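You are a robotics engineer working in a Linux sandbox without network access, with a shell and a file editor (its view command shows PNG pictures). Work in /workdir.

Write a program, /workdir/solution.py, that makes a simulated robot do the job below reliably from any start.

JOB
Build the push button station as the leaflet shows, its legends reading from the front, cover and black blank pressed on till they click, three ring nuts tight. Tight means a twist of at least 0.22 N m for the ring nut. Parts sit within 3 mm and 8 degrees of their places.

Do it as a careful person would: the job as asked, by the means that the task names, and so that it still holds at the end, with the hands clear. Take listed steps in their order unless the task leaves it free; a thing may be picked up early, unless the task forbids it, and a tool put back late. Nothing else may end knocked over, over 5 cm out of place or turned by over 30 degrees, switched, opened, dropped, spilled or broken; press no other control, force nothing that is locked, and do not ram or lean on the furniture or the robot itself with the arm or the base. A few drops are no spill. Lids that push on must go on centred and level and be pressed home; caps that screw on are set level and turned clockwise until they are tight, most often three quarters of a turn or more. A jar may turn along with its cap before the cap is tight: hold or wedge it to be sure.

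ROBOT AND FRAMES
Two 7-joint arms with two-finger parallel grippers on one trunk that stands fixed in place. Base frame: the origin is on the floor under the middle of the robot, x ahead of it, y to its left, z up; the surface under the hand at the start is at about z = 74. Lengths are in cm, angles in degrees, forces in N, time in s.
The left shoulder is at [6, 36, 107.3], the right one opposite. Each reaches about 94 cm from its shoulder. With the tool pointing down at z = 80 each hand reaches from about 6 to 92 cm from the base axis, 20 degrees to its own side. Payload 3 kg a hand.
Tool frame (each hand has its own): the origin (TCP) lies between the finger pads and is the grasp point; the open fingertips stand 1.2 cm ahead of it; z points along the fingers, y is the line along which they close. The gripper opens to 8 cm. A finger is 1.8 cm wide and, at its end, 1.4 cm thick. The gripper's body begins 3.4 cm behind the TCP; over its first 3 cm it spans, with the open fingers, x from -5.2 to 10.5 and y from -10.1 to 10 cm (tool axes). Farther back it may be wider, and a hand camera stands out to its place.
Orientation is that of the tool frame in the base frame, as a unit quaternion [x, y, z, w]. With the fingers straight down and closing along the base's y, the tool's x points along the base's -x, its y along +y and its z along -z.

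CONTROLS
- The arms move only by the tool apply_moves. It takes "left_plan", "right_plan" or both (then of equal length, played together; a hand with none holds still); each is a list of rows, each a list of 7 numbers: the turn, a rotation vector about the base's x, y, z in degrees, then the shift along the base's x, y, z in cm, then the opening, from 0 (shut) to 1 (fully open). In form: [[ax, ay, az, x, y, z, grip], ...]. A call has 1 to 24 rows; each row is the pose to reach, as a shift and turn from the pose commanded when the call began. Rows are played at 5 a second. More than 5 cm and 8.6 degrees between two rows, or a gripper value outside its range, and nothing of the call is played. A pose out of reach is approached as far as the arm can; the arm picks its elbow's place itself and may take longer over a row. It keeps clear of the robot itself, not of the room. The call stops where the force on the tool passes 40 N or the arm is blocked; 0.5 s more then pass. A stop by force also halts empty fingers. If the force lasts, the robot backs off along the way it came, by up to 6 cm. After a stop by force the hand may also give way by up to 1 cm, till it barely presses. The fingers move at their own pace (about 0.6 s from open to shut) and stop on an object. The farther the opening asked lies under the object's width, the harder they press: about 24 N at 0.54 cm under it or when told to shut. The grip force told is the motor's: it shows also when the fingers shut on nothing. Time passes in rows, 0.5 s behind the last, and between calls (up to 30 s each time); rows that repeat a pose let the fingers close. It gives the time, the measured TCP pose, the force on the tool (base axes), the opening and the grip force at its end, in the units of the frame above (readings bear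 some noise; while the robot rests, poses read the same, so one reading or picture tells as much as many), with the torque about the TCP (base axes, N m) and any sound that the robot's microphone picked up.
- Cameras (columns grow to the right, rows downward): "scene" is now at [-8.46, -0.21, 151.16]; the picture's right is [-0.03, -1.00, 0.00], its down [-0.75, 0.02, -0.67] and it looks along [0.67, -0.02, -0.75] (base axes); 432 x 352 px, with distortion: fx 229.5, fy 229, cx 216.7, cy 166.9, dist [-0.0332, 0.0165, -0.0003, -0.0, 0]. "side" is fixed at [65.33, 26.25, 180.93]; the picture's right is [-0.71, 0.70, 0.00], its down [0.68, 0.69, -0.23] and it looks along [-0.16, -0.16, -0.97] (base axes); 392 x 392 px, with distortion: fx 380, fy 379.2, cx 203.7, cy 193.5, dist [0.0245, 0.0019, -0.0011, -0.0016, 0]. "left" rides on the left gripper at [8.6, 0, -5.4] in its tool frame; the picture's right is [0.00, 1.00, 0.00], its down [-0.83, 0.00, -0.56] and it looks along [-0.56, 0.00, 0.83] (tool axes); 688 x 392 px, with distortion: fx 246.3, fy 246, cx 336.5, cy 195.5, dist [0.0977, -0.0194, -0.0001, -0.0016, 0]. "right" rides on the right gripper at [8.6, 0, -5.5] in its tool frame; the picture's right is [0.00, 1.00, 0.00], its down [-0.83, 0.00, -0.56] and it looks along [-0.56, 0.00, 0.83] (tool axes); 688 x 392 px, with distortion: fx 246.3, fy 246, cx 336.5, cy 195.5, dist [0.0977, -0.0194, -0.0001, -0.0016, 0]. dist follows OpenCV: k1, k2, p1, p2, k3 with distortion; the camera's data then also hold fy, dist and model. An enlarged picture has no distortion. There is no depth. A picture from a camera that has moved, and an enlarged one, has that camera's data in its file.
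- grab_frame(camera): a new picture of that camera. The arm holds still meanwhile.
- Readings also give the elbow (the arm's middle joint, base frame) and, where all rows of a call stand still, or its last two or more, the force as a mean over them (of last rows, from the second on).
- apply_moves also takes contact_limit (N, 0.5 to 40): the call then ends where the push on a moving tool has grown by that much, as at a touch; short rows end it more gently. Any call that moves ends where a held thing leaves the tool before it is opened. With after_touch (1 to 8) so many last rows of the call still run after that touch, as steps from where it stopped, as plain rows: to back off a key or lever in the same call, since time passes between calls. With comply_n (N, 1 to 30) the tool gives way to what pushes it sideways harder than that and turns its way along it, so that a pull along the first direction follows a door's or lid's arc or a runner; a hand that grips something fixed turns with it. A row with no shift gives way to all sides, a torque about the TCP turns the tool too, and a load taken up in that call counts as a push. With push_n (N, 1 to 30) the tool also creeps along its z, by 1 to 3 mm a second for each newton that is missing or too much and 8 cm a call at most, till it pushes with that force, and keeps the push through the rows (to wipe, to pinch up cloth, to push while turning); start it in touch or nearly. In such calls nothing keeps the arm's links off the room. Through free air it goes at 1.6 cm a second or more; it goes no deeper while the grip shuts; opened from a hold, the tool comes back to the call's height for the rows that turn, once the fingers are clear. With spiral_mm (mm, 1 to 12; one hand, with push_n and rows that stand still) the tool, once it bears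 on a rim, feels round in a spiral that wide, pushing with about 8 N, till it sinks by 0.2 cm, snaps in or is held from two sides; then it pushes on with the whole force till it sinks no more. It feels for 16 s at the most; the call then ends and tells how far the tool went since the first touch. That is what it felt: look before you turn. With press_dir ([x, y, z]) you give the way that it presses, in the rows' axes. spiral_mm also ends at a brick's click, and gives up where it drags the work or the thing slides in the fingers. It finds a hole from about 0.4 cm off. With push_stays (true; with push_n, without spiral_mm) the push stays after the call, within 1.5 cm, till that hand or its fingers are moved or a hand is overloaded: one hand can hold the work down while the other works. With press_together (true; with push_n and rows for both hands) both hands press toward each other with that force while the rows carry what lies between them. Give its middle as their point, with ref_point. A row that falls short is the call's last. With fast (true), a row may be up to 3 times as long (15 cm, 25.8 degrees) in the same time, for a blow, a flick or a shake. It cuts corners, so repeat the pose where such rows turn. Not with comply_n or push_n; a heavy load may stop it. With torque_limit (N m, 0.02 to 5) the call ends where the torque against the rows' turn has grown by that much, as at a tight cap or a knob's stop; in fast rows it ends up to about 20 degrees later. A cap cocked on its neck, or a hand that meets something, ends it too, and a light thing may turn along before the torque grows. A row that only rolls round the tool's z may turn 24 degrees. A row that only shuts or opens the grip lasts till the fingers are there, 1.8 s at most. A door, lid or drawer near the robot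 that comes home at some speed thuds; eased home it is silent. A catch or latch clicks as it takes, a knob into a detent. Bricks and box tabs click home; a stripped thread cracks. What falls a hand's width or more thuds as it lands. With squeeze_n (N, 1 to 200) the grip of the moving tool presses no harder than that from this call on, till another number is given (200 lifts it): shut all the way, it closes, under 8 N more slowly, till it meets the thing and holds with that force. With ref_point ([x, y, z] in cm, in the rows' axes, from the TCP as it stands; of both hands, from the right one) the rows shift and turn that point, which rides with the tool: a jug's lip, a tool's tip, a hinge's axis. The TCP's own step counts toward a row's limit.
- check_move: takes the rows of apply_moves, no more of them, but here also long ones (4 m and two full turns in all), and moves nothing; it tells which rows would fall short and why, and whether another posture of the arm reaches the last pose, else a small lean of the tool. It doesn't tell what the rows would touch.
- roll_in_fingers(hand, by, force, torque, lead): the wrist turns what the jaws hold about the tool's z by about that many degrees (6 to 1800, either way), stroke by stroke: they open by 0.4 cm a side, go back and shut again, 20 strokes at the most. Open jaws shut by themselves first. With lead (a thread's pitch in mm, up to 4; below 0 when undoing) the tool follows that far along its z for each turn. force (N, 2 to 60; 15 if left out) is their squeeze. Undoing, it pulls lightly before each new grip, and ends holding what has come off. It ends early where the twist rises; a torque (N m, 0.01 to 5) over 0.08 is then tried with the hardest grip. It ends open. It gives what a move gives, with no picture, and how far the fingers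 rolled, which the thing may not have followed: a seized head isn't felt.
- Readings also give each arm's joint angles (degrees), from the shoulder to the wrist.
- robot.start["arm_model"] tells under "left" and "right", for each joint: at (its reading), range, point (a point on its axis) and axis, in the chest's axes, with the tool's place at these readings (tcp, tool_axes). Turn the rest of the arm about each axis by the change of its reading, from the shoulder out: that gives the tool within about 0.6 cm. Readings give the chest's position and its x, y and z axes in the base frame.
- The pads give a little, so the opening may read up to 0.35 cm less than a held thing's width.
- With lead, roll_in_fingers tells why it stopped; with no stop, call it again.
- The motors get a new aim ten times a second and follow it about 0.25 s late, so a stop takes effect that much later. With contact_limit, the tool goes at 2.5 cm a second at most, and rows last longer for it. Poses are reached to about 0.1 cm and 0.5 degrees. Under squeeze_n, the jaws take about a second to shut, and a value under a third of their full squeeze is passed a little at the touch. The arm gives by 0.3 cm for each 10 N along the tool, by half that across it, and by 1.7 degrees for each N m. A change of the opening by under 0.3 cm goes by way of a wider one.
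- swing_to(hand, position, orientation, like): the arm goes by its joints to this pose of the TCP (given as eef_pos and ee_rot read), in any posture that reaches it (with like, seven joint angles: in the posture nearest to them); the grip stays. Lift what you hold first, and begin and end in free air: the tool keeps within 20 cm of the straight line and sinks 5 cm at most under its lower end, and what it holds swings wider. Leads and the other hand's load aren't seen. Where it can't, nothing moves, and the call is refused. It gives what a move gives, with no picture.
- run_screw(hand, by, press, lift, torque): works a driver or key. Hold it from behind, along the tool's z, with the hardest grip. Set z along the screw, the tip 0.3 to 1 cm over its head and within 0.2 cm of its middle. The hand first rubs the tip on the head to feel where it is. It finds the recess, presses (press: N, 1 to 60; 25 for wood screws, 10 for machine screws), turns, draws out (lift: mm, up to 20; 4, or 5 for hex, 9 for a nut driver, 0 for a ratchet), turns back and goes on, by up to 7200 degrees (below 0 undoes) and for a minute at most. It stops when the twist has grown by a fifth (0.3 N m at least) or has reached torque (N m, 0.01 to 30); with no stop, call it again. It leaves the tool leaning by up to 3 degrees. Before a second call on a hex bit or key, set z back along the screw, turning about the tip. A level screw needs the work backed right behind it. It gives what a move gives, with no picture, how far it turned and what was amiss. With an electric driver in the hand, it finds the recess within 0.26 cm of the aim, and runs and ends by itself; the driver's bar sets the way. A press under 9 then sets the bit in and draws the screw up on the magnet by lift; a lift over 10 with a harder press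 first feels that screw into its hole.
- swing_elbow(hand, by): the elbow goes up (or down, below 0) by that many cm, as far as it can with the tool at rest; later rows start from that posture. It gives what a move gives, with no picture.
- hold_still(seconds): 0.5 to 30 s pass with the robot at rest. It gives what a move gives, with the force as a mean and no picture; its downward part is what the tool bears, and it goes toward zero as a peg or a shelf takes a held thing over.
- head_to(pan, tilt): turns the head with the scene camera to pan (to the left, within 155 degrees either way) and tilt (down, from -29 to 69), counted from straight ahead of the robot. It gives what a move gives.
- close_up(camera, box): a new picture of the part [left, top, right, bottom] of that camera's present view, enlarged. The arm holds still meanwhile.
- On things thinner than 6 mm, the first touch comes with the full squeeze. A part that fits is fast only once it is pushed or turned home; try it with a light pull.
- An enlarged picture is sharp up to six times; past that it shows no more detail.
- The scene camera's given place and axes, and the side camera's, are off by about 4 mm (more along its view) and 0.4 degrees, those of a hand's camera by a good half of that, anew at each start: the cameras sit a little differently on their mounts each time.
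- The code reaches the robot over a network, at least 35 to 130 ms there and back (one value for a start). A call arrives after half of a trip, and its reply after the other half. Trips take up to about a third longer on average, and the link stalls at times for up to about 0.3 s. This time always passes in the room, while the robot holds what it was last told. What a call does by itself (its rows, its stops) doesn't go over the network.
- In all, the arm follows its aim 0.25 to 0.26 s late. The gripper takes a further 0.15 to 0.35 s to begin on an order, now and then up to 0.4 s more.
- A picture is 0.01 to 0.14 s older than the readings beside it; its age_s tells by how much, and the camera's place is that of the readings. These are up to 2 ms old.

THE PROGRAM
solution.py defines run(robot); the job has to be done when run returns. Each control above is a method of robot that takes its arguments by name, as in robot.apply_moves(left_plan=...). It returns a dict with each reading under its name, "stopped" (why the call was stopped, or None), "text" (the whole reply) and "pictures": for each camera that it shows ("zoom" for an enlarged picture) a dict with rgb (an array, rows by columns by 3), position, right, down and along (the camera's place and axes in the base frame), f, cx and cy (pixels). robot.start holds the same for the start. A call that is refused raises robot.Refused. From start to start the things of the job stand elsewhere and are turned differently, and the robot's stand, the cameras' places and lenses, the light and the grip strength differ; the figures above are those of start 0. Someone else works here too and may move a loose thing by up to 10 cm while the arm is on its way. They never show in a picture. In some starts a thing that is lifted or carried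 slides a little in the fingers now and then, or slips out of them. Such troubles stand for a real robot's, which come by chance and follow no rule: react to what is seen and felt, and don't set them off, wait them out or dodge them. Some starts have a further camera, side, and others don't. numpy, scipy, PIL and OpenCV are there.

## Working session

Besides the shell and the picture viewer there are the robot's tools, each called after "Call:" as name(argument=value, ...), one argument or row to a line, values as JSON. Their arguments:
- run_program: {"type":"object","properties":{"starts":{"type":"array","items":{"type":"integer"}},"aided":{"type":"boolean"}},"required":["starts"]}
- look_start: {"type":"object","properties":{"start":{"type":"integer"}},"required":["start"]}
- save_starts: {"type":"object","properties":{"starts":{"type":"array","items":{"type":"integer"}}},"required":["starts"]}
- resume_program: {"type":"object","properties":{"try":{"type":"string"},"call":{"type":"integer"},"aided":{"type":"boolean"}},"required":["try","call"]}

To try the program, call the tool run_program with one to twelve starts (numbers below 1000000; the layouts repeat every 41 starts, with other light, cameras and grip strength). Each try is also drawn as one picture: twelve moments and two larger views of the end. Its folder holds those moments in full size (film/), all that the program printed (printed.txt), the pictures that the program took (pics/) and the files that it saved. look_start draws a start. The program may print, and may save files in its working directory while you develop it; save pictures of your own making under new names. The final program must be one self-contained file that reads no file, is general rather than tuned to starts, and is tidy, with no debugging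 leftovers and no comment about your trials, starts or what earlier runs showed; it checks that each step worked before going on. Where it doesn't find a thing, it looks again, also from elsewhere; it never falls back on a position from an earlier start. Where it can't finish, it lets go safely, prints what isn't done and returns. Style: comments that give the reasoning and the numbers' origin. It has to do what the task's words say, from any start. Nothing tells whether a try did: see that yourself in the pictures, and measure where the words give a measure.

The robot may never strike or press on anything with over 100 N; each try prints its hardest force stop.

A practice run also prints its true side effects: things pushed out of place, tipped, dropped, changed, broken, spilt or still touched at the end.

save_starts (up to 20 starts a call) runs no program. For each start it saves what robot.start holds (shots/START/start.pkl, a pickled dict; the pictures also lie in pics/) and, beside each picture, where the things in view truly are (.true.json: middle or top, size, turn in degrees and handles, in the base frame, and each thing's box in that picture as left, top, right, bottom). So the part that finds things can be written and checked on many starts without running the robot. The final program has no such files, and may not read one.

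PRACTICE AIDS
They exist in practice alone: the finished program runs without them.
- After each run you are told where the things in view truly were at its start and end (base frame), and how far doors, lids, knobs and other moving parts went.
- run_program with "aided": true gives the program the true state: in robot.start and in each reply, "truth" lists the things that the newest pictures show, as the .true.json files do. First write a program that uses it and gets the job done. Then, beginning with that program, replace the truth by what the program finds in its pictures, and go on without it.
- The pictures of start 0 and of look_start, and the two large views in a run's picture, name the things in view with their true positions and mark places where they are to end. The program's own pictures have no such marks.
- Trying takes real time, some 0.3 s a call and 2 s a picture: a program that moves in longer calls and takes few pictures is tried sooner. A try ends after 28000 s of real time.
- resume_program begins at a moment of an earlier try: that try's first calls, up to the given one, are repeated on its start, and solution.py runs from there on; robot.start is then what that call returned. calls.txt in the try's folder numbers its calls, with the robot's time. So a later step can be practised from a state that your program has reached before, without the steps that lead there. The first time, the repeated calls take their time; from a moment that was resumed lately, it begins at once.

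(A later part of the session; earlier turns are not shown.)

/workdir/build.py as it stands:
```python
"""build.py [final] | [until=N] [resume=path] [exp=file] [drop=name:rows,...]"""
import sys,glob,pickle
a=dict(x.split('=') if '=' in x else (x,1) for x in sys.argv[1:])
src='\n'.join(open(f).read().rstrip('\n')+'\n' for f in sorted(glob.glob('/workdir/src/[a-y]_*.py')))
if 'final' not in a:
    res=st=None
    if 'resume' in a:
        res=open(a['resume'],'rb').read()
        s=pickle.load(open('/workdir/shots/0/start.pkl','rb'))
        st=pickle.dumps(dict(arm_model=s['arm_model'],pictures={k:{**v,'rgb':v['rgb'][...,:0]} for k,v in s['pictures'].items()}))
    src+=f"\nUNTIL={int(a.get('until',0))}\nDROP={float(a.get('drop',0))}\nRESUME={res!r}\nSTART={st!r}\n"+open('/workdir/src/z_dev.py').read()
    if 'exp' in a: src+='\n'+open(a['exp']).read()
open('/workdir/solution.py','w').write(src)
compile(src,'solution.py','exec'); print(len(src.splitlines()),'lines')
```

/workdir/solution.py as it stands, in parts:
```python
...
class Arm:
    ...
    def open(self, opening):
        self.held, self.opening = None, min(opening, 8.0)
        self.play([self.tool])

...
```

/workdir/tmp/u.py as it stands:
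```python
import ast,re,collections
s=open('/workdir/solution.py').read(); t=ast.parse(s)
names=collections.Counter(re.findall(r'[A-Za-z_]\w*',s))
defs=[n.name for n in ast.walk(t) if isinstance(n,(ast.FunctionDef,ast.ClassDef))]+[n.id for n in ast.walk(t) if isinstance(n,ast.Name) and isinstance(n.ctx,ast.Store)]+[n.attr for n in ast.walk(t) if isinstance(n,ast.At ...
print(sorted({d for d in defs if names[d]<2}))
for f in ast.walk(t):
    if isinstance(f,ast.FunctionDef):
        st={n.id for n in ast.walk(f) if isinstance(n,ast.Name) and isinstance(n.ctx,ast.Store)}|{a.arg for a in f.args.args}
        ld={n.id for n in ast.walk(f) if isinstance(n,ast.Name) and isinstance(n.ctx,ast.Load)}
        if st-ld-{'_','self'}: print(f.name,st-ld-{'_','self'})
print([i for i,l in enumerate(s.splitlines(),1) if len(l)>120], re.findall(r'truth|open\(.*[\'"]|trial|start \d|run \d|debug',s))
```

Call:
run_program(
  starts=[20,27,24],
  aided=true,
)

```text
start 20: the program ran to its end; ended at 951 s after 515 calls; force stops 0; side effects: none; picture: runs/041_start20/film.png
truly, at the start (base frame, cm): white button operator middle [48.7, 7.3, 78.3], turned -16.0 degrees; white legend plate middle [34.0, -43.0, 75.9], turned -90.0 degrees; green button operator middle [50.6, 17.9, 78.3], turned 77.0 degrees; green legend plate middle [34.0, -50.0, 75.9], turned -90.0 degrees; red button operator middle [64.7, 1.2, 77.4], turned 31.0 degrees; red legend plate middle [34.0, -36.0, 75.9], turned -90.0 degrees; station cover middle [54.5, -28.1, 76.2], turned -73.0 degrees; ring nut middle [45.0, -37.5, 75.4], turned -90.0 degrees; ring nut middle [50.0, -43.7, 75.4], turned -90.0 degrees; ring nut middle [47.0, -50.0, 75.4], turned 78.0 degrees; black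 hole blank middle [55.4, -0.7, 75.7], turned 56.0 degrees; station box middle [43.0, -17.0, 76.8], turned -90.0 degrees; green kit board middle [44.0, -18.0, 75.0], turned -90.0 degrees; leaflet middle [82.3, -18.8, 87.3], turned -85.0 degrees
truly, at the end (base frame, cm): white button operator middle [42.6, -8.3, 79.0], turned -92.0 degrees; white legend plate middle [43.1, -8.3, 79.9], turned -90.0 degrees; green button operator middle [42.5, -14.8, 79.0], turned 88.0 degrees; green legend plate middle [43.2, -14.8, 79.9], turned -90.0 degrees; red button operator middle [42.5, -21.3, 79.0], turned -2.0 degrees; red legend plate middle [43.1, -21.3, 79.9], turned -91.0 degrees; station cover middle [42.9, -18.0, 79.1], turned -90.0 degrees; ring nut middle [42.6, -8.3, 80.6], turned -148.0 degrees; ring nut middle [42.5, -14.8, 80.6], turned -145.0 degrees; ring nut middle [42.5, -21.3, 80.6], turned -14.0 degrees; black hole blank middle [42.5, -27.8, 79.9], turned -15.0 degrees; blue work shirt middle [56.7, -67.7, 78.3]
Setback: the green plate slipped out of the fingers
Setback: the green plate is hidden, or no longer where it was
The station is built.
t 951.0 wall 923

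start 27: the program ran to its end; ended at 806 s after 462 calls; force stops 0; side effects: none; picture: runs/041_start27/film.png
truly, at the start (base frame, cm): white button operator middle [71.4, 13.0, 78.3], turned 28.0 degrees; white legend plate middle [49.0, -43.0, 75.9], turned -90.0 degrees; green button operator middle [78.6, -1.4, 77.4], turned -106.0 degrees; green legend plate middle [49.0, -50.0, 75.9], turned -90.0 degrees; red button operator middle [48.7, -6.6, 78.3], turned -50.0 degrees; red legend plate middle [49.0, -36.0, 75.9], turned -90.0 degrees; station cover middle [69.8, -18.0, 76.5], turned -90.0 degrees; ring nut middle [60.0, -37.5, 75.4], turned -90.0 degrees; ring nut middle [66.6, -43.4, 75.4], turned -116.0 degrees; ring nut middle [60.0, -49.9, 75.4], turned -90.0 degrees; black hole blank middle [70.7, 0.5, 75.7], turned 127.0 degrees; station box middle [58.0, -17.0, 76.8], turned -90.0 degrees; green kit board middle [59.0, -18.0, 75.0], turned -90.0 degrees; blue work shirt middle [71.7, -67.7, 78.4]
truly, at the end (base frame, cm): white button operator middle [57.5, -8.3, 79.0], turned 89.0 degrees; white legend plate middle [58.1, -8.3, 79.9], turned -91.0 degrees; green button operator middle [57.5, -14.8, 79.0], turned -92.0 degrees; green legend plate middle [58.1, -14.8, 79.9], turned -91.0 degrees; red button operator middle [57.5, -21.3, 79.0], turned 179.0 degrees; red legend plate middle [58.1, -21.3, 79.9], turned -90.0 degrees; station cover middle [57.9, -18.0, 79.1], turned -90.0 degrees; ring nut middle [57.5, -8.3, 80.6], turned 170.0 degrees; ring nut middle [57.5, -21.3, 80.6], turned -147.0 degrees; ring nut middle [57.5, -14.8, 80.6], turned -147.0 degrees; black hole blank middle [57.5, -27.8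, 79.9], turned 45.0 degrees
The station is built.
t 805.9 wall 744

start 24: the program ran to its end; ended at 989 s after 542 calls; force stops 0; side effects: none; picture: runs/041_start24/film.png
truly, at the start (base frame, cm): white button operator middle [81.9, 17.1, 77.4], turned -8.0 degrees; white legend plate middle [49.0, -33.0, 75.9], turned -90.0 degrees; green button operator middle [74.0, 33.7, 77.4], turned 75.0 degrees; green legend plate middle [49.0, -40.0, 75.9], turned -90.0 degrees; red button operator middle [47.2, -15.4, 78.3], turned 175.0 degrees; red legend plate middle [49.0, -26.0, 75.9], turned -90.0 degrees; station cover middle [69.8, -8.0, 76.5], turned -90.0 degrees; ring nut middle [59.4, -25.8, 75.4], turned 48.0 degrees; ring nut middle [65.0, -33.7, 75.4], turned -90.0 degrees; ring nut middle [60.0, -39.9, 75.4], turned -90.0 degrees; black hole blank middle [70.0, 12.0, 75.7], turned -90.0 degrees; station box middle [58.0, -7.0, 76.8], turned -90.0 degrees; green kit board middle [59.0, -8.0, 75.0], turned -90.0 degrees; leaflet middle [90.0, -12.5, 87.3], turned -92.0 degrees
truly, at the end (base frame, cm): white button operator middle [57.7, 1.8, 79.0], turned 88.0 degrees; white legend plate middle [58.3, 1.8, 79.9], turned -90.0 degrees; green button operator middle [57.7, -4.7, 79.0], turned -1.0 degrees; green legend plate middle [58.3, -4.7, 79.9], turned -90.0 degrees; red button operator middle [57.7, -11.2, 79.0], turned 89.0 degrees; red legend plate middle [58.3, -11.3, 79.9], turned -90.0 degrees; station cover middle [58.1, -8.0, 79.1], turned -90.0 degrees; ring nut middle [57.7, -11.2, 80.6], turned -57.0 degrees; ring nut middle [57.7, -4.7, 80.6], turned -147.0 degrees; ring nut middle [57.7, 1.8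, 80.6], turned -102.0 degrees; black hole blank middle [57.6, -17.7, 79.9], turned 19.0 degrees
Setback: the cover slipped out of the fingers
Setback: the white nut slipped out of the fingers
Setback: the green nut is hidden, or no longer where it was
The station is built.
t 988.7 wall 926
```

```bash
cd /workdir && python3 build.py final && python3 tmp/u.py && wc -l solution.py && python3 -c "import ast;ast.parse(open('solution.py').read())" && grep -n -i -E "truth|debug|open\(|start [0-9]|trial|pickle" solution.py | head
```

```text
2099 lines
['__getattr__', 'run']
[] []
2099 solution.py
1135:    def open(self, opening):
1616:                arm.open(arm.width + 1)
1945:        arm.open(arm.width + 0.1 + 2 * by)
2028:            arm.open(5.2)
```

Call:
run_program(
  starts=[30,31,32,33,34,35,36,37,38,39],
  aided=false,
)

```text
start 30: the program ran to its end; ended at 864 s after 484 calls; force stops 2, the hardest at 40 N; side effects: none; picture: runs/042_start30/film.png
truly, at the start (base frame, cm): white button operator middle [33.3, 12.7, 78.3], turned -35.0 degrees; white legend plate middle [34.0, -43.0, 75.9], turned -90.0 degrees; green button operator middle [66.6, -17.9, 77.4], turned 171.0 degrees; green legend plate middle [34.0, -50.0, 75.9], turned -90.0 degrees; red button operator middle [33.7, -22.6, 78.3], turned 172.0 degrees; red legend plate middle [34.0, -36.0, 75.9], turned -90.0 degrees; station cover middle [54.8, -18.0, 76.5], turned -90.0 degrees; ring nut middle [45.0, -37.5, 75.4], turned -90.0 degrees; ring nut middle [50.0, -43.7, 75.4], turned -90.0 degrees; ring nut middle [45.0, -49.9, 75.4], turned -90.0 degrees; black hole blank middle [53.6, 2.8, 75.7], turned -117.0 degrees; station box middle [43.0,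 -17.0, 76.8], turned -90.0 degrees; green kit board middle [44.0, -18.0, 75.0], turned -90.0 degrees; blue work shirt middle [56.7, -67.7, 78.4]
truly, at the end (base frame, cm): white button operator middle [42.6, -8.2, 79.0], turned 178.0 degrees; white legend plate middle [43.2, -8.2, 79.9], turned -90.0 degrees; green button operator middle [42.6, -14.6, 79.0], turned 179.0 degrees; green legend plate middle [43.2, -14.7, 79.9], turned -90.0 degrees; red button operator middle [42.5, -21.2, 79.0], turned 178.0 degrees; red legend plate middle [43.1, -21.2, 79.9], turned -90.0 degrees; station cover middle [42.9, -17.9, 79.1], turned -90.0 degrees; ring nut middle [42.6, -14.6, 80.6], turned 171.0 degrees; ring nut middle [42.6, -8.2, 80.6], turned -102.0 degrees; ring nut middle [42.5, -21.2, 80.6], turned -148.0 degrees; black hole blank middle [42.5, -27.7, 79.9], turned 158.0 degrees; blue work shirt middle [56.7, -67.7, 78.4]
The station is built.

start 31: the program ran to its end; ended at 1110 s after 585 calls; force stops 0; side effects: none; picture: runs/042_start31/film.png
truly, at the start (base frame, cm): white button operator middle [35.2, 34.9, 77.4], turned -87.0 degrees; white legend plate middle [34.0, -33.0, 75.9], turned -90.0 degrees; green button operator middle [49.2, 17.2, 78.3], turned -1.0 degrees; green legend plate middle [34.0, -40.0, 75.9], turned -90.0 degrees; red button operator middle [41.1, 26.4, 78.3], turned 19.0 degrees; red legend plate middle [34.0, -26.0, 75.9], turned -90.0 degrees; station cover middle [54.8, -8.0, 76.5], turned -90.0 degrees; ring nut middle [46.2, -27.6, 75.4], turned -23.0 degrees; ring nut middle [50.0, -33.7, 75.4], turned -90.0 degrees; ring nut middle [48.2, -39.9, 75.4], turned -135.0 degrees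; black hole blank middle [55.0, 12.0, 75.7], turned -90.0 degrees; station box middle [43.0, -7.0, 76.8], turned -90.0 degrees; green kit board middle [44.0, -8.0, 75.0], turned -90.0 degrees; leaflet middle [83.3, 2.5, 87.3], turned -89.0 degrees
truly, at the end (base frame, cm): white button operator middle [42.6, 1.7, 79.0], turned -2.0 degrees; white legend plate middle [43.2, 1.8, 79.9], turned -91.0 degrees; green button operator middle [42.5, -4.8, 79.0], turned -2.0 degrees; green legend plate middle [43.1, -4.8, 79.9], turned -91.0 degrees; red button operator middle [42.5, -11.2, 79.0], turned -2.0 degrees; red legend plate middle [43.1, -11.3, 79.9], turned -90.0 degrees; station cover middle [42.9, -8.0, 79.1], turned -90.0 degrees; ring nut middle [42.5, -4.8, 80.6], turned -103.0 degrees; ring nut middle [42.6, 1.7, 80.6], turned -150.0 degrees; ring nut middle [42.5, -11.2, 80.6], turned -103.0 degrees; black hole blank middle [42.5, -17.8, 79.9], turned -44.0 degrees; blue work shirt middle [56.7, -57.7, 78.4]; orange relay middle [51.9, -87.2, 77.7], turned -90.0 degrees
Setback: the white operator is hidden, or no longer where it was
Setback: the red operator slipped out of the fingers
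Setback: the white nut slipped out of the fingers
Setback: the blank slipped out of the fingers
The station is built.

start 32: the program ran to its end; ended at 832 s after 454 calls; force stops 0; side effects: none; picture: runs/042_start32/film.png
truly, at the start (base frame, cm): white button operator middle [33.2, 6.3, 78.3], turned 102.0 degrees; white legend plate middle [34.0, -23.0, 75.9], turned -90.0 degrees; green button operator middle [34.9, 23.4, 78.3], turned -79.0 degrees; green legend plate middle [34.0, -30.0, 75.9], turned -90.0 degrees; red button operator middle [59.6, 29.7, 78.3], turned -177.0 degrees; red legend plate middle [34.0, -16.0, 75.9], turned -90.0 degrees; station cover middle [54.8, 2.0, 76.5], turned -90.0 degrees; ring nut middle [45.0, -17.5, 75.4], turned -90.0 degrees; ring nut middle [50.0, -23.7, 75.4], turned -90.0 degrees; ring nut middle [45.0, -29.9, 75.4], turned -90.0 degrees; black hole blank middle [55.0, 22.0, 75.7], turned -90.0 degrees; station box middle [43.0, 3.0, 76.8], turned -90.0 degrees; green kit board middle [44.0, 2.0, 75.0], turned -90.0 degrees; leaflet middle [83.8, 6.5, 87.3], turned -100.0 degrees
truly, at the end (base frame, cm): white button operator middle [42.5, 11.7, 79.0], turned -2.0 degrees; white legend plate middle [43.1, 11.8, 79.9], turned -91.0 degrees; green button operator middle [42.5, 5.3, 79.0], turned -92.0 degrees; green legend plate middle [43.1, 5.3, 79.9], turned -90.0 degrees; red button operator middle [42.5, -1.2, 79.0], turned 179.0 degrees; red legend plate middle [43.1, -1.3, 79.9], turned -90.0 degrees; station cover middle [42.9, 2.0, 79.1], turned -90.0 degrees; ring nut middle [42.5, 11.7, 80.6], turned -57.0 degrees; ring nut middle [42.5, -1.2, 80.6], turned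 -146.0 degrees; ring nut middle [42.5, 5.3, 80.6], turned -57.0 degrees; black hole blank middle [42.4, -7.7, 79.9], turned -16.0 degrees; orange relay middle [51.9, -77.2, 77.7], turned -90.0 degrees; blue topped relay middle [51.9, -83.8, 77.7], turned -90.0 degrees; blue work shirt middle [56.7, -47.7, 78.4]; grey timer middle [58.5, -77.2, 77.9], turned -90.0 degrees
The station is built.

start 33: the program ran to its end; ended at 909 s after 502 calls; force stops 0; side effects: none; picture: runs/042_start33/film.png
truly, at the start (base frame, cm): white button operator middle [34.9, 4.6, 78.3], turned -29.0 degrees; white legend plate middle [34.0, -38.0, 75.9], turned -90.0 degrees; green button operator middle [38.5, 14.4, 78.3], turned 11.0 degrees; green legend plate middle [34.0, -45.0, 75.9], turned -90.0 degrees; red button operator middle [33.3, -3.9, 78.3], turned 45.0 degrees; red legend plate middle [34.0, -31.0, 75.9], turned -90.0 degrees; station cover middle [54.8, -13.0, 76.5], turned -90.0 degrees; ring nut middle [45.0, -32.5, 75.4], turned -90.0 degrees; ring nut middle [50.0, -38.7, 75.4], turned -90.0 degrees; ring nut middle [45.0, -44.9, 75.4], turned -90.0 degrees; black hole blank middle [56.3, 8.4, 75.7], turned -66.0 degrees; station box middle [43.0, -12.0, 76.8], turned -90.0 degrees; green kit board middle [44.0, -13.0, 75.0], turned -90.0 degrees; leaflet middle [75.7, -4.6, 87.3], turned -85.0 degrees; blue work shirt middle [56.7, -62.7, 78.4]
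truly, at the end (base frame, cm): white button operator middle [42.6, -3.3, 79.0], turned -91.0 degrees; white legend plate middle [43.2, -3.3, 79.9], turned -92.0 degrees; green button operator middle [42.6, -9.8, 79.0], turned -2.0 degrees; green legend plate middle [43.2, -9.8, 79.9], turned -91.0 degrees; red button operator middle [42.6, -16.3, 79.0], turned -91.0 degrees; red legend plate middle [43.2, -16.3, 79.9], turned -91.0 degrees; station cover middle [43.0, -13.0, 79.1], turned -90.0 degrees; ring nut middle [42.6, -3.3, 80.6], turned -145.0 degrees; ring nut middle [42.6, -9.8, 80.6], turned -103.0 degrees; ring nut middle [42.6, -16.3, 80.6], turned -103.0 degrees; black hole blank middle [42.5, -22.8, 79.9], turned -155.0 degrees; blue work shirt middle [56.7, -62.7, 78.4]
Setback: the red nut slipped out of the fingers
The station is built.

start 34: the program ran to its end; ended at 833 s after 448 calls; force stops 0; side effects: none; picture: runs/042_start34/film.png
truly, at the start (base frame, cm): white button operator middle [63.4, 23.2, 78.3], turned 82.0 degrees; white legend plate middle [39.0, -28.0, 75.9], turned -90.0 degrees; green button operator middle [71.1, 17.3, 77.4], turned -10.0 degrees; green legend plate middle [39.0, -35.0, 75.9], turned -90.0 degrees; red button operator middle [39.5, 7.8, 78.3], turned 160.0 degrees; red legend plate middle [39.0, -21.0, 75.9], turned -90.0 degrees; station cover middle [59.8, -3.0, 76.5], turned -90.0 degrees; ring nut middle [49.3, -23.8, 75.4], turned 90.0 degrees; ring nut middle [55.7, -25.6, 75.4], turned 3.0 degrees; ring nut middle [49.7, -30.5, 75.4], turned 163.0 degrees; black hole blank middle [60.7, 14.3, 75.7], turned 5.0 degrees; green kit board middle [49.0, -3.0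, 75.0], turned -90.0 degrees; station box middle [48.0, -2.0, 76.8], turned -90.0 degrees; blue work shirt middle [61.7, -52.7, 78.4]; leaflet middle [87.9, 7.1, 87.3], turned -98.0 degrees
truly, at the end (base frame, cm): white button operator middle [47.6, 6.8, 79.0], turned 179.0 degrees; white legend plate middle [48.2, 6.8, 79.9], turned -90.0 degrees; green button operator middle [47.6, 0.3, 79.0], turned -2.0 degrees; green legend plate middle [48.2, 0.3, 79.9], turned -90.0 degrees; red button operator middle [47.6, -6.1, 79.0], turned 89.0 degrees; red legend plate middle [48.2, -6.2, 79.9], turned -91.0 degrees; station cover middle [48.0, -2.9, 79.1], turned -90.0 degrees; ring nut middle [47.6, -6.1, 80.6], turned -13.0 degrees; ring nut middle [47.6, 6.8, 80.6], turned 124.0 degrees; ring nut middle [47.6, 0.3, 80.6], turned 121.0 degrees; black hole blank middle [47.6, -12.7, 79.9], turned 45.0 degrees; orange relay middle [56.9, -82.2, 77.7], turned -90.0 degrees; blue work shirt middle [61.7, -52.7, 78.4]
The station is built.

start 35: the program ran to its end; ended at 834 s after 459 calls; force stops 0; side effects: none; picture: runs/042_start35/film.png
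truly, at the start (base frame, cm): white button operator middle [25.6, 14.2, 77.9], turned 49.0 degrees; white legend plate middle [34.0, -33.0, 75.9], turned -90.0 degrees; green button operator middle [39.4, 33.4, 75.9], turned 150.0 degrees; green legend plate middle [34.0, -40.0, 75.9], turned -90.0 degrees; red button operator middle [65.3, 16.6, 77.4], turned 81.0 degrees; red legend plate middle [34.0, -26.0, 75.9], turned -90.0 degrees; station cover middle [54.8, -8.0, 76.5], turned -90.0 degrees; ring nut middle [45.0, -27.5, 75.4], turned -90.0 degrees; ring nut middle [50.4, -30.3, 75.4], turned -11.0 degrees; ring nut middle [44.7, -37.6, 75.4], turned 39.0 degrees; black hole blank middle [55.0, 12.0, 75.7], turned -90.0 degrees; station box middle [43.0, -7.0, 76.8], turned -90.0 degrees; green kit board middle [44.0, -8.0, 75.0], turned -90.0 degrees; leaflet middle [83.4, -5.1, 87.3], turned -92.0 degrees
truly, at the end (base frame, cm): white button operator middle [42.6, 1.8, 79.0], turned -92.0 degrees; white legend plate middle [43.2, 1.8, 79.9], turned -90.0 degrees; green button operator middle [42.5, -4.7, 79.0], turned -92.0 degrees; green legend plate middle [43.1, -4.7, 79.9], turned -91.0 degrees; red button operator middle [42.5, -11.2, 79.0], turned 88.0 degrees; red legend plate middle [43.1, -11.2, 79.9], turned -90.0 degrees; station cover middle [42.9, -8.0, 79.1], turned -90.0 degrees; ring nut middle [42.5, -11.2, 80.6], turned 167.0 degrees; ring nut middle [42.5, -4.7, 80.6], turned 33.0 degrees; ring nut middle [42.6, 1.8, 80.6], turned 121.0 degrees; black hole blank middle [42.5, -17.7, 79.9], turned 165.0 degrees; blue work shirt middle [56.7, -57.7, 78.4]; orange relay middle [51.9, -87.2, 77.7], turned -90.0 degrees
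The station is built.

start 36: the program ran to its end; ended at 888 s after 481 calls; force stops 0; side effects: none; picture: runs/042_start36/film.png
truly, at the start (base frame, cm): white button operator middle [29.5, 6.5, 78.3], turned 87.0 degrees; white legend plate middle [34.0, -28.0, 75.9], turned -90.0 degrees; green button operator middle [55.8, 39.5, 77.4], turned -135.0 degrees; green legend plate middle [34.0, -35.0, 75.9], turned -90.0 degrees; red button operator middle [30.3, 0.9, 78.3], turned 19.0 degrees; red legend plate middle [34.0, -21.0, 75.9], turned -90.0 degrees; station cover middle [54.8, -3.0, 76.5], turned -90.0 degrees; ring nut middle [45.0, -22.5, 75.4], turned -90.0 degrees; ring nut middle [50.0, -28.7, 75.4], turned -90.0 degrees; ring nut middle [43.2, -32.9, 75.4], turned -67.0 degrees; black hole blank middle [55.0, 17.0, 75.7], turned -90.0 degrees; leaflet middle [82.7, -12.7, 87.3], turned -109.0 degrees; blue work shirt middle [56.7, -52.7, 78.4]; green kit board middle [44.0, -3.0, 75.0], turned -90.0 degrees; station box middle [43.0, -2.0, 76.8], turned -90.0 degrees
truly, at the end (base frame, cm): white button operator middle [42.6, 6.8, 79.0], turned 178.0 degrees; white legend plate middle [43.2, 6.8, 79.9], turned -90.0 degrees; green button operator middle [42.6, 0.3, 79.0], turned 178.0 degrees; green legend plate middle [43.2, 0.3, 79.9], turned -90.0 degrees; red button operator middle [42.6, -6.1, 79.0], turned 0.0 degrees; red legend plate middle [43.2, -6.2, 79.9], turned -90.0 degrees; station cover middle [43.0, -3.0, 79.1], turned -90.0 degrees; ring nut middle [42.6, 0.3, 80.6], turned -57.0 degrees; ring nut middle [42.6, 6.8, 80.6], turned -16.0 degrees; ring nut middle [42.6, -6.1, 80.6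], turned -11.0 degrees; black hole blank middle [42.5, -12.7, 79.9], turned -17.0 degrees; blue work shirt middle [56.7, -52.7, 78.4]; orange relay middle [51.9, -82.2, 77.7], turned -90.0 degrees; blue topped relay middle [51.9, -88.8, 77.7], turned -90.0 degrees; grey timer middle [58.5, -82.2, 77.9], turned -90.0 degrees
Setback: the red nut is hidden, or no longer where it was
The station is built.

start 37: the program ran to its end; ended at 932 s after 525 calls; force stops 0; side effects: none; picture: runs/042_start37/film.png
truly, at the start (base frame, cm): white button operator middle [52.7, 32.1, 78.3], turned 99.0 degrees; white legend plate middle [44.0, -23.0, 75.9], turned -90.0 degrees; green button operator middle [78.9, 21.5, 77.4], turned 71.0 degrees; green legend plate middle [44.0, -30.0, 75.9], turned -90.0 degrees; red button operator middle [62.6, 44.4, 77.4], turned -88.0 degrees; red legend plate middle [44.0, -16.0, 75.9], turned -90.0 degrees; station cover middle [64.8, 2.0, 76.5], turned -90.0 degrees; ring nut middle [55.0, -17.5, 75.4], turned -90.0 degrees; ring nut middle [60.0, -23.7, 75.4], turned -90.0 degrees; ring nut middle [54.0, -29.2, 75.4], turned 54.0 degrees; black hole blank middle [65.0, 22.0, 75.7], turned -90.0 degrees; leaflet middle [89.3, -8.8, 87.3], turned -75.0 degrees; station box middle [53.0, 3.0, 76.8], turned -90.0 degrees; green kit board middle [54.0, 2.0, 75.0], turned -90.0 degrees
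truly, at the end (base frame, cm): white button operator middle [52.6, 11.8, 79.0], turned 178.0 degrees; white legend plate middle [53.2, 11.8, 79.9], turned -92.0 degrees; green button operator middle [52.6, 5.3, 79.0], turned 88.0 degrees; green legend plate middle [53.2, 5.3, 79.9], turned -90.0 degrees; red button operator middle [52.6, -1.2, 79.0], turned 180.0 degrees; red legend plate middle [53.2, -1.2, 79.9], turned -90.0 degrees; station cover middle [53.0, 2.0, 79.1], turned -90.0 degrees; ring nut middle [52.6, 5.3, 80.6], turned -149.0 degrees; ring nut middle [52.6, 11.8, 80.6], turned -14.0 degrees; ring nut middle [52.6, -1.2, 80.6], turned -12.0 degrees; black hole blank middle [52.6, -7.7, 79.9], turned -15.0 degrees; orange relay middle [61.9, -77.2, 77.7], turned -90.0 degrees
Setback: the white plate slipped out of the fingers
Setback: the white plate slipped out of the fingers
Setback: a finger met something on the way to the white plate
The station is built.

start 38: the program ran to its end; ended at 878 s after 477 calls; force stops 0; side effects: none; picture: runs/042_start38/film.png
truly, at the start (base frame, cm): white button operator middle [28.4, -5.9, 78.3], turned 152.0 degrees; white legend plate middle [34.0, -28.0, 75.9], turned -90.0 degrees; green button operator middle [54.4, 32.1, 78.3], turned -62.0 degrees; green legend plate middle [34.0, -35.0, 75.9], turned -90.0 degrees; red button operator middle [25.7, 13.4, 77.4], turned 170.0 degrees; red legend plate middle [34.0, -21.0, 75.9], turned -90.0 degrees; station cover middle [54.8, -3.0, 76.5], turned -90.0 degrees; ring nut middle [45.0, -22.5, 75.4], turned -90.0 degrees; ring nut middle [51.6, -27.1, 75.4], turned -40.0 degrees; ring nut middle [45.0, -34.9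, 75.4], turned -90.0 degrees; black hole blank middle [55.0, 17.0, 75.7], turned -90.0 degrees; leaflet middle [82.6, -9.6, 87.3], turned -87.0 degrees; station box middle [43.0, -2.0, 76.8], turned -90.0 degrees; green kit board middle [44.0, -3.0, 75.0], turned -90.0 degrees; blue work shirt middle [56.7, -52.7, 78.4]
truly, at the end (base frame, cm): white button operator middle [42.5, 6.7, 79.0], turned -91.0 degrees; white legend plate middle [43.1, 6.7, 79.9], turned -90.0 degrees; green button operator middle [42.5, 0.2, 79.0], turned -91.0 degrees; green legend plate middle [43.1, 0.2, 79.9], turned -90.0 degrees; red button operator middle [42.5, -6.3, 79.0], turned 179.0 degrees; red legend plate middle [43.1, -6.3, 79.9], turned -90.0 degrees; station cover middle [42.9, -3.1, 79.1], turned -90.0 degrees; ring nut middle [42.5, 0.2, 80.6], turned -56.0 degrees; ring nut middle [42.5, 6.7, 80.6], turned 31.0 degrees; ring nut middle [42.5, -6.3, 80.6], turned 169.0 degrees; black hole blank middle [42.5, -12.8, 79.9], turned 165.0 degrees; blue work shirt middle [56.7, -52.7, 78.4]; orange relay middle [51.9, -82.2, 77.7], turned -90.0 degrees; blue topped relay middle [51.9, -88.8, 77.7], turned -90.0 degrees; grey timer middle [58.5, -82.2, 77.9], turned -90.0 degrees
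The station is built.

start 39: the program ran to its end; ended at 848 s after 485 calls; force stops 0; side effects: none; picture: runs/042_start39/film.png
truly, at the start (base frame, cm): white button operator middle [40.7, -4.9, 78.3], turned -92.0 degrees; white legend plate middle [44.0, -38.0, 75.9], turned -90.0 degrees; green button operator middle [56.9, 21.3, 78.3], turned 20.0 degrees; green legend plate middle [44.0, -45.0, 75.9], turned -90.0 degrees; red button operator middle [74.0, 8.3, 77.4], turned 13.0 degrees; red legend plate middle [44.0, -31.0, 75.9], turned -90.0 degrees; station cover middle [66.1, -20.5, 76.3], turned -98.0 degrees; ring nut middle [55.0, -32.5, 75.4], turned -90.0 degrees; ring nut middle [61.6, -36.1, 75.4], turned 142.0 degrees; ring nut middle [55.0, -44.9, 75.4], turned -90.0 degrees; black hole blank middle [66.0, 8.0, 75.7], turned 131.0 degrees; station box middle [53.0, -12.0, 76.8], turned -90.0 degrees; green kit board middle [54.0, -13.0, 75.0], turned -90.0 degrees
truly, at the end (base frame, cm): white button operator middle [52.7, -3.2, 79.0], turned 180.0 degrees; white legend plate middle [53.2, -3.2, 79.9], turned -90.0 degrees; green button operator middle [52.7, -9.8, 79.0], turned -1.0 degrees; green legend plate middle [53.2, -9.7, 79.9], turned -89.0 degrees; red button operator middle [52.7, -16.2, 79.0], turned 0.0 degrees; red legend plate middle [53.3, -16.2, 79.9], turned -90.0 degrees; station cover middle [53.0, -13.0, 79.1], turned -90.0 degrees; ring nut middle [52.7, -3.2, 80.6], turned -146.0 degrees; ring nut middle [52.7, -16.2, 80.6], turned 79.0 degrees; ring nut middle [52.7, -9.8, 80.6], turned -57.0 degrees; black hole blank middle [52.6, -22.7, 79.9], turned 47.0 degrees
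The station is built.
```

```bash
cd /workdir && cp solution.py old/solution_042.py && cp -r src old/src_v7 && ls runs/042_start30 && grep -n -i -E "stop" runs/042_start30/calls.txt | cut -c1-260 | head -40; cat runs/042_start30/printed.txt
```

```text
calls.txt
film
film.png
pics
printed.txt
solution.py
The station is built.
```

View /workdir/runs/042_start30/film.png

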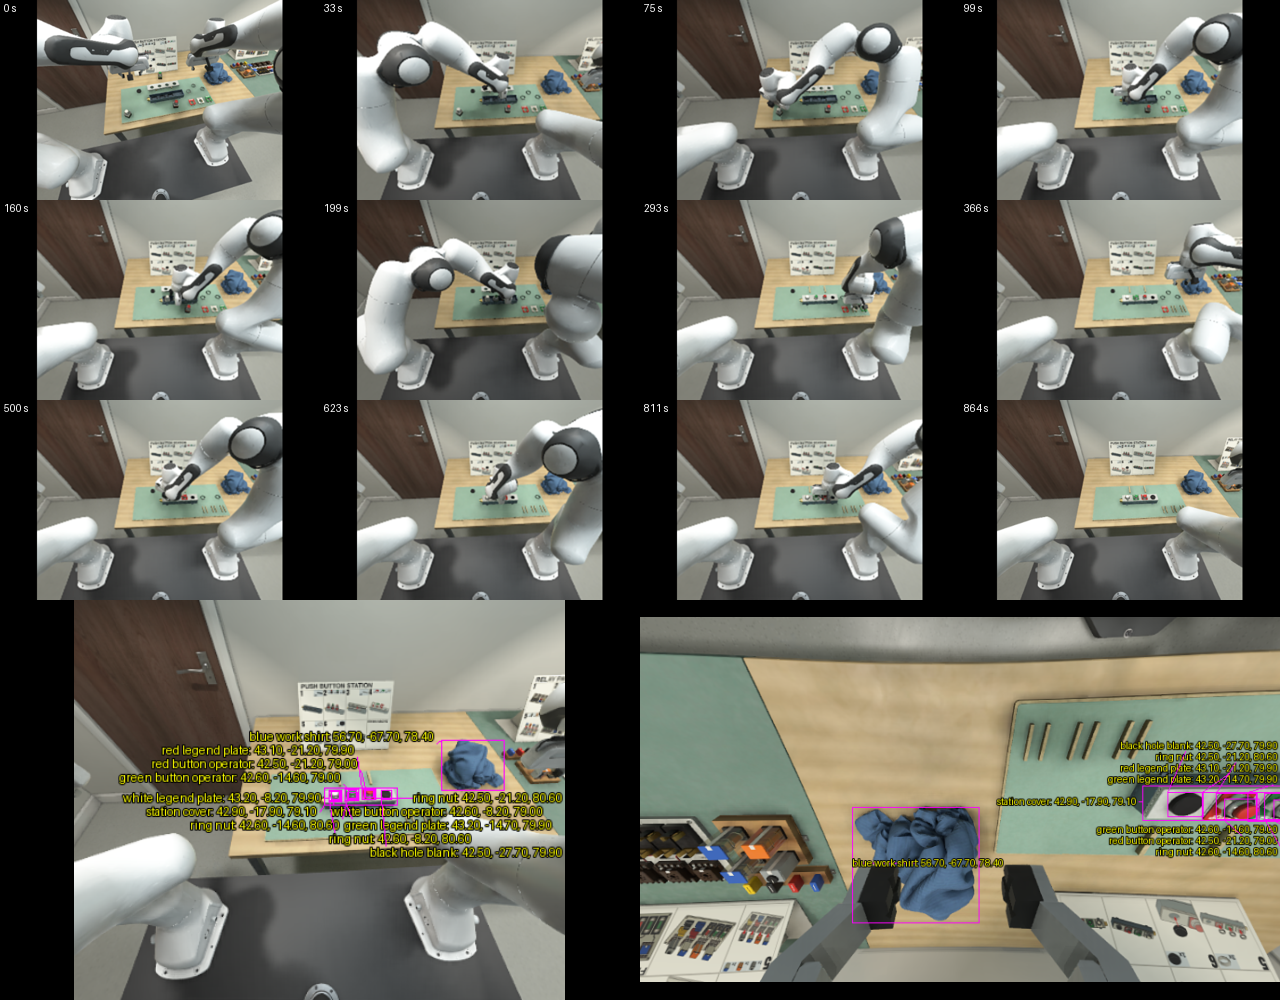

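```bash
cd /workdir && head -c 1200 runs/042_start30/calls.txt; echo; wc runs/042_start30/calls.txt; awk '{print $2,$3}' runs/042_start30/calls.txt | sed 's/[0-9.]//g' | sort | uniq -c | sort -rn | head
```

```text
1 5.0 s apply_moves
2 7.7 s apply_moves
3 8.9 s head_to
4 9.9 s hold_still
5 10.0 s close_up
6 10.0 s close_up
7 10.1 s close_up
8 10.1 s close_up
9 21.4 s check_move
10 26.8 s apply_moves
11 28.9 s apply_moves
12 28.9 s close_up
13 29.6 s check_move
14 32.9 s apply_moves
15 33.0 s close_up
16 33.1 s check_move
17 37.3 s apply_moves
18 37.4 s close_up
19 37.5 s check_move
20 40.5 s apply_moves
21 40.7 s close_up
22 46.4 s apply_moves
23 48.8 s apply_moves
24 48.8 s check_move
25 52.6 s apply_moves
26 52.6 s close_up
27 53.4 s check_move
28 56.4 s apply_moves
29 56.4 s close_up
30 56.6 s check_move
31 60.4 s apply_moves
32 60.4 s close_up
33 60.6 s check_move
34 64.7 s apply_moves
35 64.8 s close_up
36 65.3 s check_move
37 68.8 s apply_moves
38 68.8 s close_up
39 69.7 s check_move
40 75.1 s apply_moves
41 75.1 s close_up
42 76.3 s apply_moves
43 78.8 s apply_moves
44 79.7 s apply_moves
45 81.4 s apply_moves
46 82.9 s apply_moves
47 83.3 s check_move
48 88.7 s apply_moves
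49 89.6 s apply_moves
50 89.7 s close_up
51 90.8 s apply_moves
52 93.8 s apply_moves
53 94.8 s apply_moves
54 95.7 s apply_moves
55 96.7 s apply_moves
56 97.6 s apply_moves
57 99.4 s apply_moves
58 101.2 s apply_mov
  484  1936 11226 runs/042_start30/calls.txt
    484  s
```

```bash
cd /workdir && cat src/f_arm.py
```

```text
# ---------------------------------------------------------------- arms

class Setback(Exception):
    """A step did not work out: the hand is freed, and the part is looked for and tried again."""


# A picture that shows nothing usable, or an empty list of options, ends in one of the latter three.
MISHAPS = Setback, ValueError, LookupError, cv2.error


class Link:
    """The robot, and a count of the catches that are shut: one more at each snap, one less at each pop."""

    def __init__(self, robot):
        self.robot, self.start, self.catches = robot, robot.start, 0

    def __getattr__(self, name):
        def call(**arguments):
            try:
                reply = getattr(self.robot, name)(**arguments)
            except self.robot.Refused as refusal:
                raise Setback(f'{name} was refused: {refusal}') from refusal
            heard = str(reply.get('heard'))
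            self.catches += heard.count('snap') - heard.count('pop')
            return reply
        return call


def yaw_and_lean(T):
    """A tool's orientation as a turn about the vertical and the lean (a rotation vector) after it."""
    lean = unit(np.cross((0, 0, -1), T[..., :3, 2])) * tilt(T @ DOWN)[..., None]
    return heading(pose(turn=-lean) @ T @ DOWN), lean


def backed(T, by):
    """The tool's pose drawn back along its fingers."""
    return T @ pose((0, 0, -by))


class Arm:
    def __init__(self, robot, side):
        self.robot, self.side, self.reading = robot, side, robot.start
        self.sign = 1 if side == 'left' else -1
        self.shoulder = np.add(robot.start['chest position'], robot.start['arm_model'][side]['point'][0])
        self.rest = at(DOWN, self.shoulder + (23, 27 * self.sign, -2))      # out of the head camera's view
        self.opening = 8.0
        self.held, self.in_hand = None, None        # the part's name, and its pose in the tool frame
        self.span = 0.0                             # the opening at which it was gripped
        self.lost = {}                              # parts that slipped out, and where
        self.lens = robot.start['pictures'][side]
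        self.mount = inv(self.tool) @ camera_pose(self.lens)
        self.correction = np.eye(4)                 # how the camera really sits on its mount

    @property
    def tool(self):
        return pose(self.reading[self.side + '_eef_pos'],
                    Rotation.from_quat(self.reading[self.side + '_ee_rot']).as_rotvec(degrees=True))

    @property
    def width(self):
        return self.reading[self.side + '_gripper_width']

    @property
    def twist(self):
        return self.reading[self.side + '_ft_torque'][2]

    @property
    def joints(self):
        return np.array(self.reading[self.side + '_joint angles'])

    @property
    def wound(self):
        """How far the last joint is rolled clockwise. It can go at least 119 degrees either way."""
        return -self.sign * self.joints[6]

    @property
    def contortion(self):
        """How far upper arm or forearm is rolled; under 45 degrees in a plain posture with the tool down."""
        return abs(self.joints[[2, 4]]).max()

    def wrist(self, T):
        """The middle of the wrist: by the arm's model 20.7 cm behind the TCP, 8.8 cm toward the shoulder."""
        behind = backed(T, 20.7)[..., :3, 3]
        inward = unit((self.shoulder - behind) * (1, 1, 0))
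        return behind + 8.8 * (pose(turn=yaw_and_lean(T)[1])[..., :3, :3] @ inward[..., None])[..., 0]

    def mid_yaw(self, T):
        """The yaw at which the last joint is in the middle of its range, 164 degrees from each end."""
        out = backed(T, 20.7)[..., :3, 3] - self.shoulder
        return np.degrees(np.arctan2(out[..., 1], out[..., 0])) - 45 * self.sign

    def roll(self, T):
        return wrapped(yaw_and_lean(T)[0] - self.mid_yaw(T))

    def effort(self, T):
        """How awkward these poses are. The arm is straight at 71 cm from shoulder to wrist."""
        stretch, roll = norm(self.wrist(T) - self.shoulder, axis=-1), abs(self.roll(T))
        effort = np.maximum(abs(stretch - 47) - 15, 0) / 3 + (roll / 100) ** 3 + tilt(T @ DOWN) / 12
        return np.where((stretch > 70.5) | (stretch < 22) | (roll > 162), np.inf, effort)

    def route(self, *poses, step=4.4, turn=7.6, least=0):
        """Rows from the first pose through the others, in arcs round the shoulder and within the last joint's range.

        A row may be 5 cm and 8.6 degrees long; the steps leave a margin for the arm's error.
        """
        keys, path = [], []
        for T in poses:
            x, y, z = T[:3, 3] - self.shoulder
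            keys.append(np.r_[np.arctan2(y, x), np.hypot(x, y), z, yaw_and_lean(T)[1], self.mid_yaw(T) + self.roll(T)])
        for a, b in zip(keys, keys[1:]):
            d = b - a
            length = norm(d[:3] * (max(a[1], b[1]), 1, 1))
            rows = int(np.ceil(max(length / step, (norm(d[3:6]) + abs(d[6])) / turn, least) - 1e-3))
            path += [pose(self.shoulder + (k[1] * np.cos(k[0]), k[1] * np.sin(k[0]), k[2]), k[3:6]) @ spin(k[6]) @ DOWN
                     for k in np.linspace(a, b, rows + 1)[1:]]
        return path or [poses[-1]]

    def plan(self, path):
        tool = self.tool
        return {self.side + '_plan': [[*map(float, turn_between(tool, T)), *map(float, T[:3, 3] - tool[:3, 3]),
                                       self.opening / 8] for T in path]}

    def can_follow(self, *poses):
        routes = (self.route(self.tool, *poses, step=step, turn=1.5 * step) for step in (15, 25, 60))
        try:
            reply = self.robot.check_move(**self.plan(next((rows for rows in routes if len(rows) <= 24), poses)))
        except Setback:
            return False
        return self.side + ' hand would fall short' not in reply

    def play(self, path, **options):
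        """One call; true if it ran to its end."""
        self.reading = self.robot.apply_moves(**self.plan(path), **options)
        if self.held and self.width < self.span / 2:
            name, self.held = self.held, None
            self.lost[name] = self.tool @ self.in_hand
            raise Setback(f'the {name} slipped out of the fingers')
        if self.held and self.width < self.span - 0.3:
            if abs(self.width - 2.3) < 0.2 and SHAPES[self.held].kind == 'operator':
                self.in_hand = self.in_hand @ pose((0, 0, -2.2))        # it hangs by its cap
            self.span = self.width
            raise Setback(f'the {self.held} has slid in the fingers')
        return not self.reading['stopped']

    def follow(self, path, **options):
        """Plays the path call by call, as long as the arm keeps up with it."""
        return all(np.less(gap(self.tool, path[k]), (4.95, 8.55)).all() and self.play(path[k:k + 24], **options)
                   for k in range(0, len(path), 24))

    def move(self, *poses, step=4.4, rest=1):
        """A move through free air. Before a picture the arm needs about 4 rows to come to rest."""
        path = self.route(self.tool, *poses, step=step)
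        self.follow(path + path[-1:] * rest)
        distance, angle = gap(self.tool, poses[-1])
        if distance > 1.2 or angle > 5:
            raise Setback(f'the {self.side} arm stopped {distance:.1f} cm and {angle:.0f} degrees short')

    def settle(self, goal, within=0.04):
        """Rows count from the pose last commanded, so asking again for what is missing takes up the error."""
        for _ in range(5):
            off = (goal - self.tool)[:3, 3]
            if norm(off * (1, 1, 0.5)) < within and gap(self.tool, goal)[1] < 0.7:
                break
            aim = nudged(self.tool, 0.7 * np.r_[off, turn_between(self.tool, goal)])
            self.play(self.route(self.tool, aim) + [aim])

    def feel(self, goal, step, limit):
        """Goes toward the goal; gives the distance that is left if it meets something, else 0."""
        start = self.tool
        if self.follow(self.route(start, goal, step=step), contact_limit=limit):
            return 0.0
        return (goal - self.tool)[:3, 3] @ unit((goal - start)[:3, 3])

    def press(self, force, rows=6, **options):
        self.play([self.tool] * rows, push_n=force, press_dir=[0, 0, -1], **options)

    def turn(self, angle, step, about, sink=0.0, **options):
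        """Turns the tool clockwise round the vertical through a point; true if nothing stopped it."""
        shares = np.linspace(0, 1, int(np.ceil(angle / step)) + 1)[1:]
        turns = pose(about - np.outer(shares, (0, 0, sink))) @ spin(-angle * shares) @ pose(-about)
        return self.play(turns @ self.tool, **options)

    def roll_back(self, place):
        """Rolls the last joint far back, 0.6 cm over this place and by whole flats of a nut, and comes down on it."""
        angle = 45 * round((-85 - self.wound) / 45)
        rows = at(self.tool, place + (0, 0, 0.6)) @ spin(angle * np.clip(np.arange(-1, 13) / 11, 0, 1))
        if not self.play([*rows, at(rows[-1], place), at(rows[-1], place)], torque_limit=0.2):
            raise Setback('a finger caught on something beside the nut')
        self.settle(at(spin(yaw_and_lean(self.tool)[0]) @ DOWN, place), 0.08)

    def swing(self, goal):
        """Goes to the goal by the joints, into a plain posture: rows alone can wind joints up to their ends."""
        x, y, _ = goal[:3, 3] - self.shoulder
        bearing = -self.sign * np.degrees(np.arctan2(y, x))
        self.reading = self.robot.swing_to(hand=self.side, position=goal[:3, 3].tolist(),
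                                           orientation=Rotation.from_matrix(goal[:3, :3]).as_quat().tolist(),
                                           like=[bearing, -25, 0, 140, 0, 65, bearing])

    def open(self, opening):
        self.held, self.opening = None, min(opening, 8.0)
        self.play([self.tool])

    def shut(self, force=200):
        self.opening = 0.0
        self.play([self.tool], squeeze_n=force)
        self.span = self.width

    def picture(self, points=None):
        """An undistorted picture of the whole view or, enlarged, of the part that holds these points."""
        size = np.array(self.lens['rgb'].shape[1::-1])
        middle, half = size / 2, size / 2
        if points is not None:
            local = apply(inv(self.tool @ self.mount), points)
            uv = (self.lens['cx'], self.lens['cy']) + self.lens['f'] * local[:, :2] / np.maximum(local[:, 2:], 1)
            half = half * np.clip(((np.ptp(uv, axis=0) + 50) / size).max(), 0.3, 1)
            middle = np.clip((uv.min(0) + uv.max(0)) / 2, half, size - half)
        reply = self.robot.close_up(camera=self.side, box=[float(v) for v in (*(middle - half), *(middle + half))])
        view = View(reply['pictures']['zoom'], self.correction)
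        view.tool = view.given @ inv(self.mount)
        view.hand = [(fingers(round(self.width, 1)), view.tool)]
        if self.held:
            view.hand.append((SHAPES[self.held], view.tool @ self.in_hand))
        return view
```

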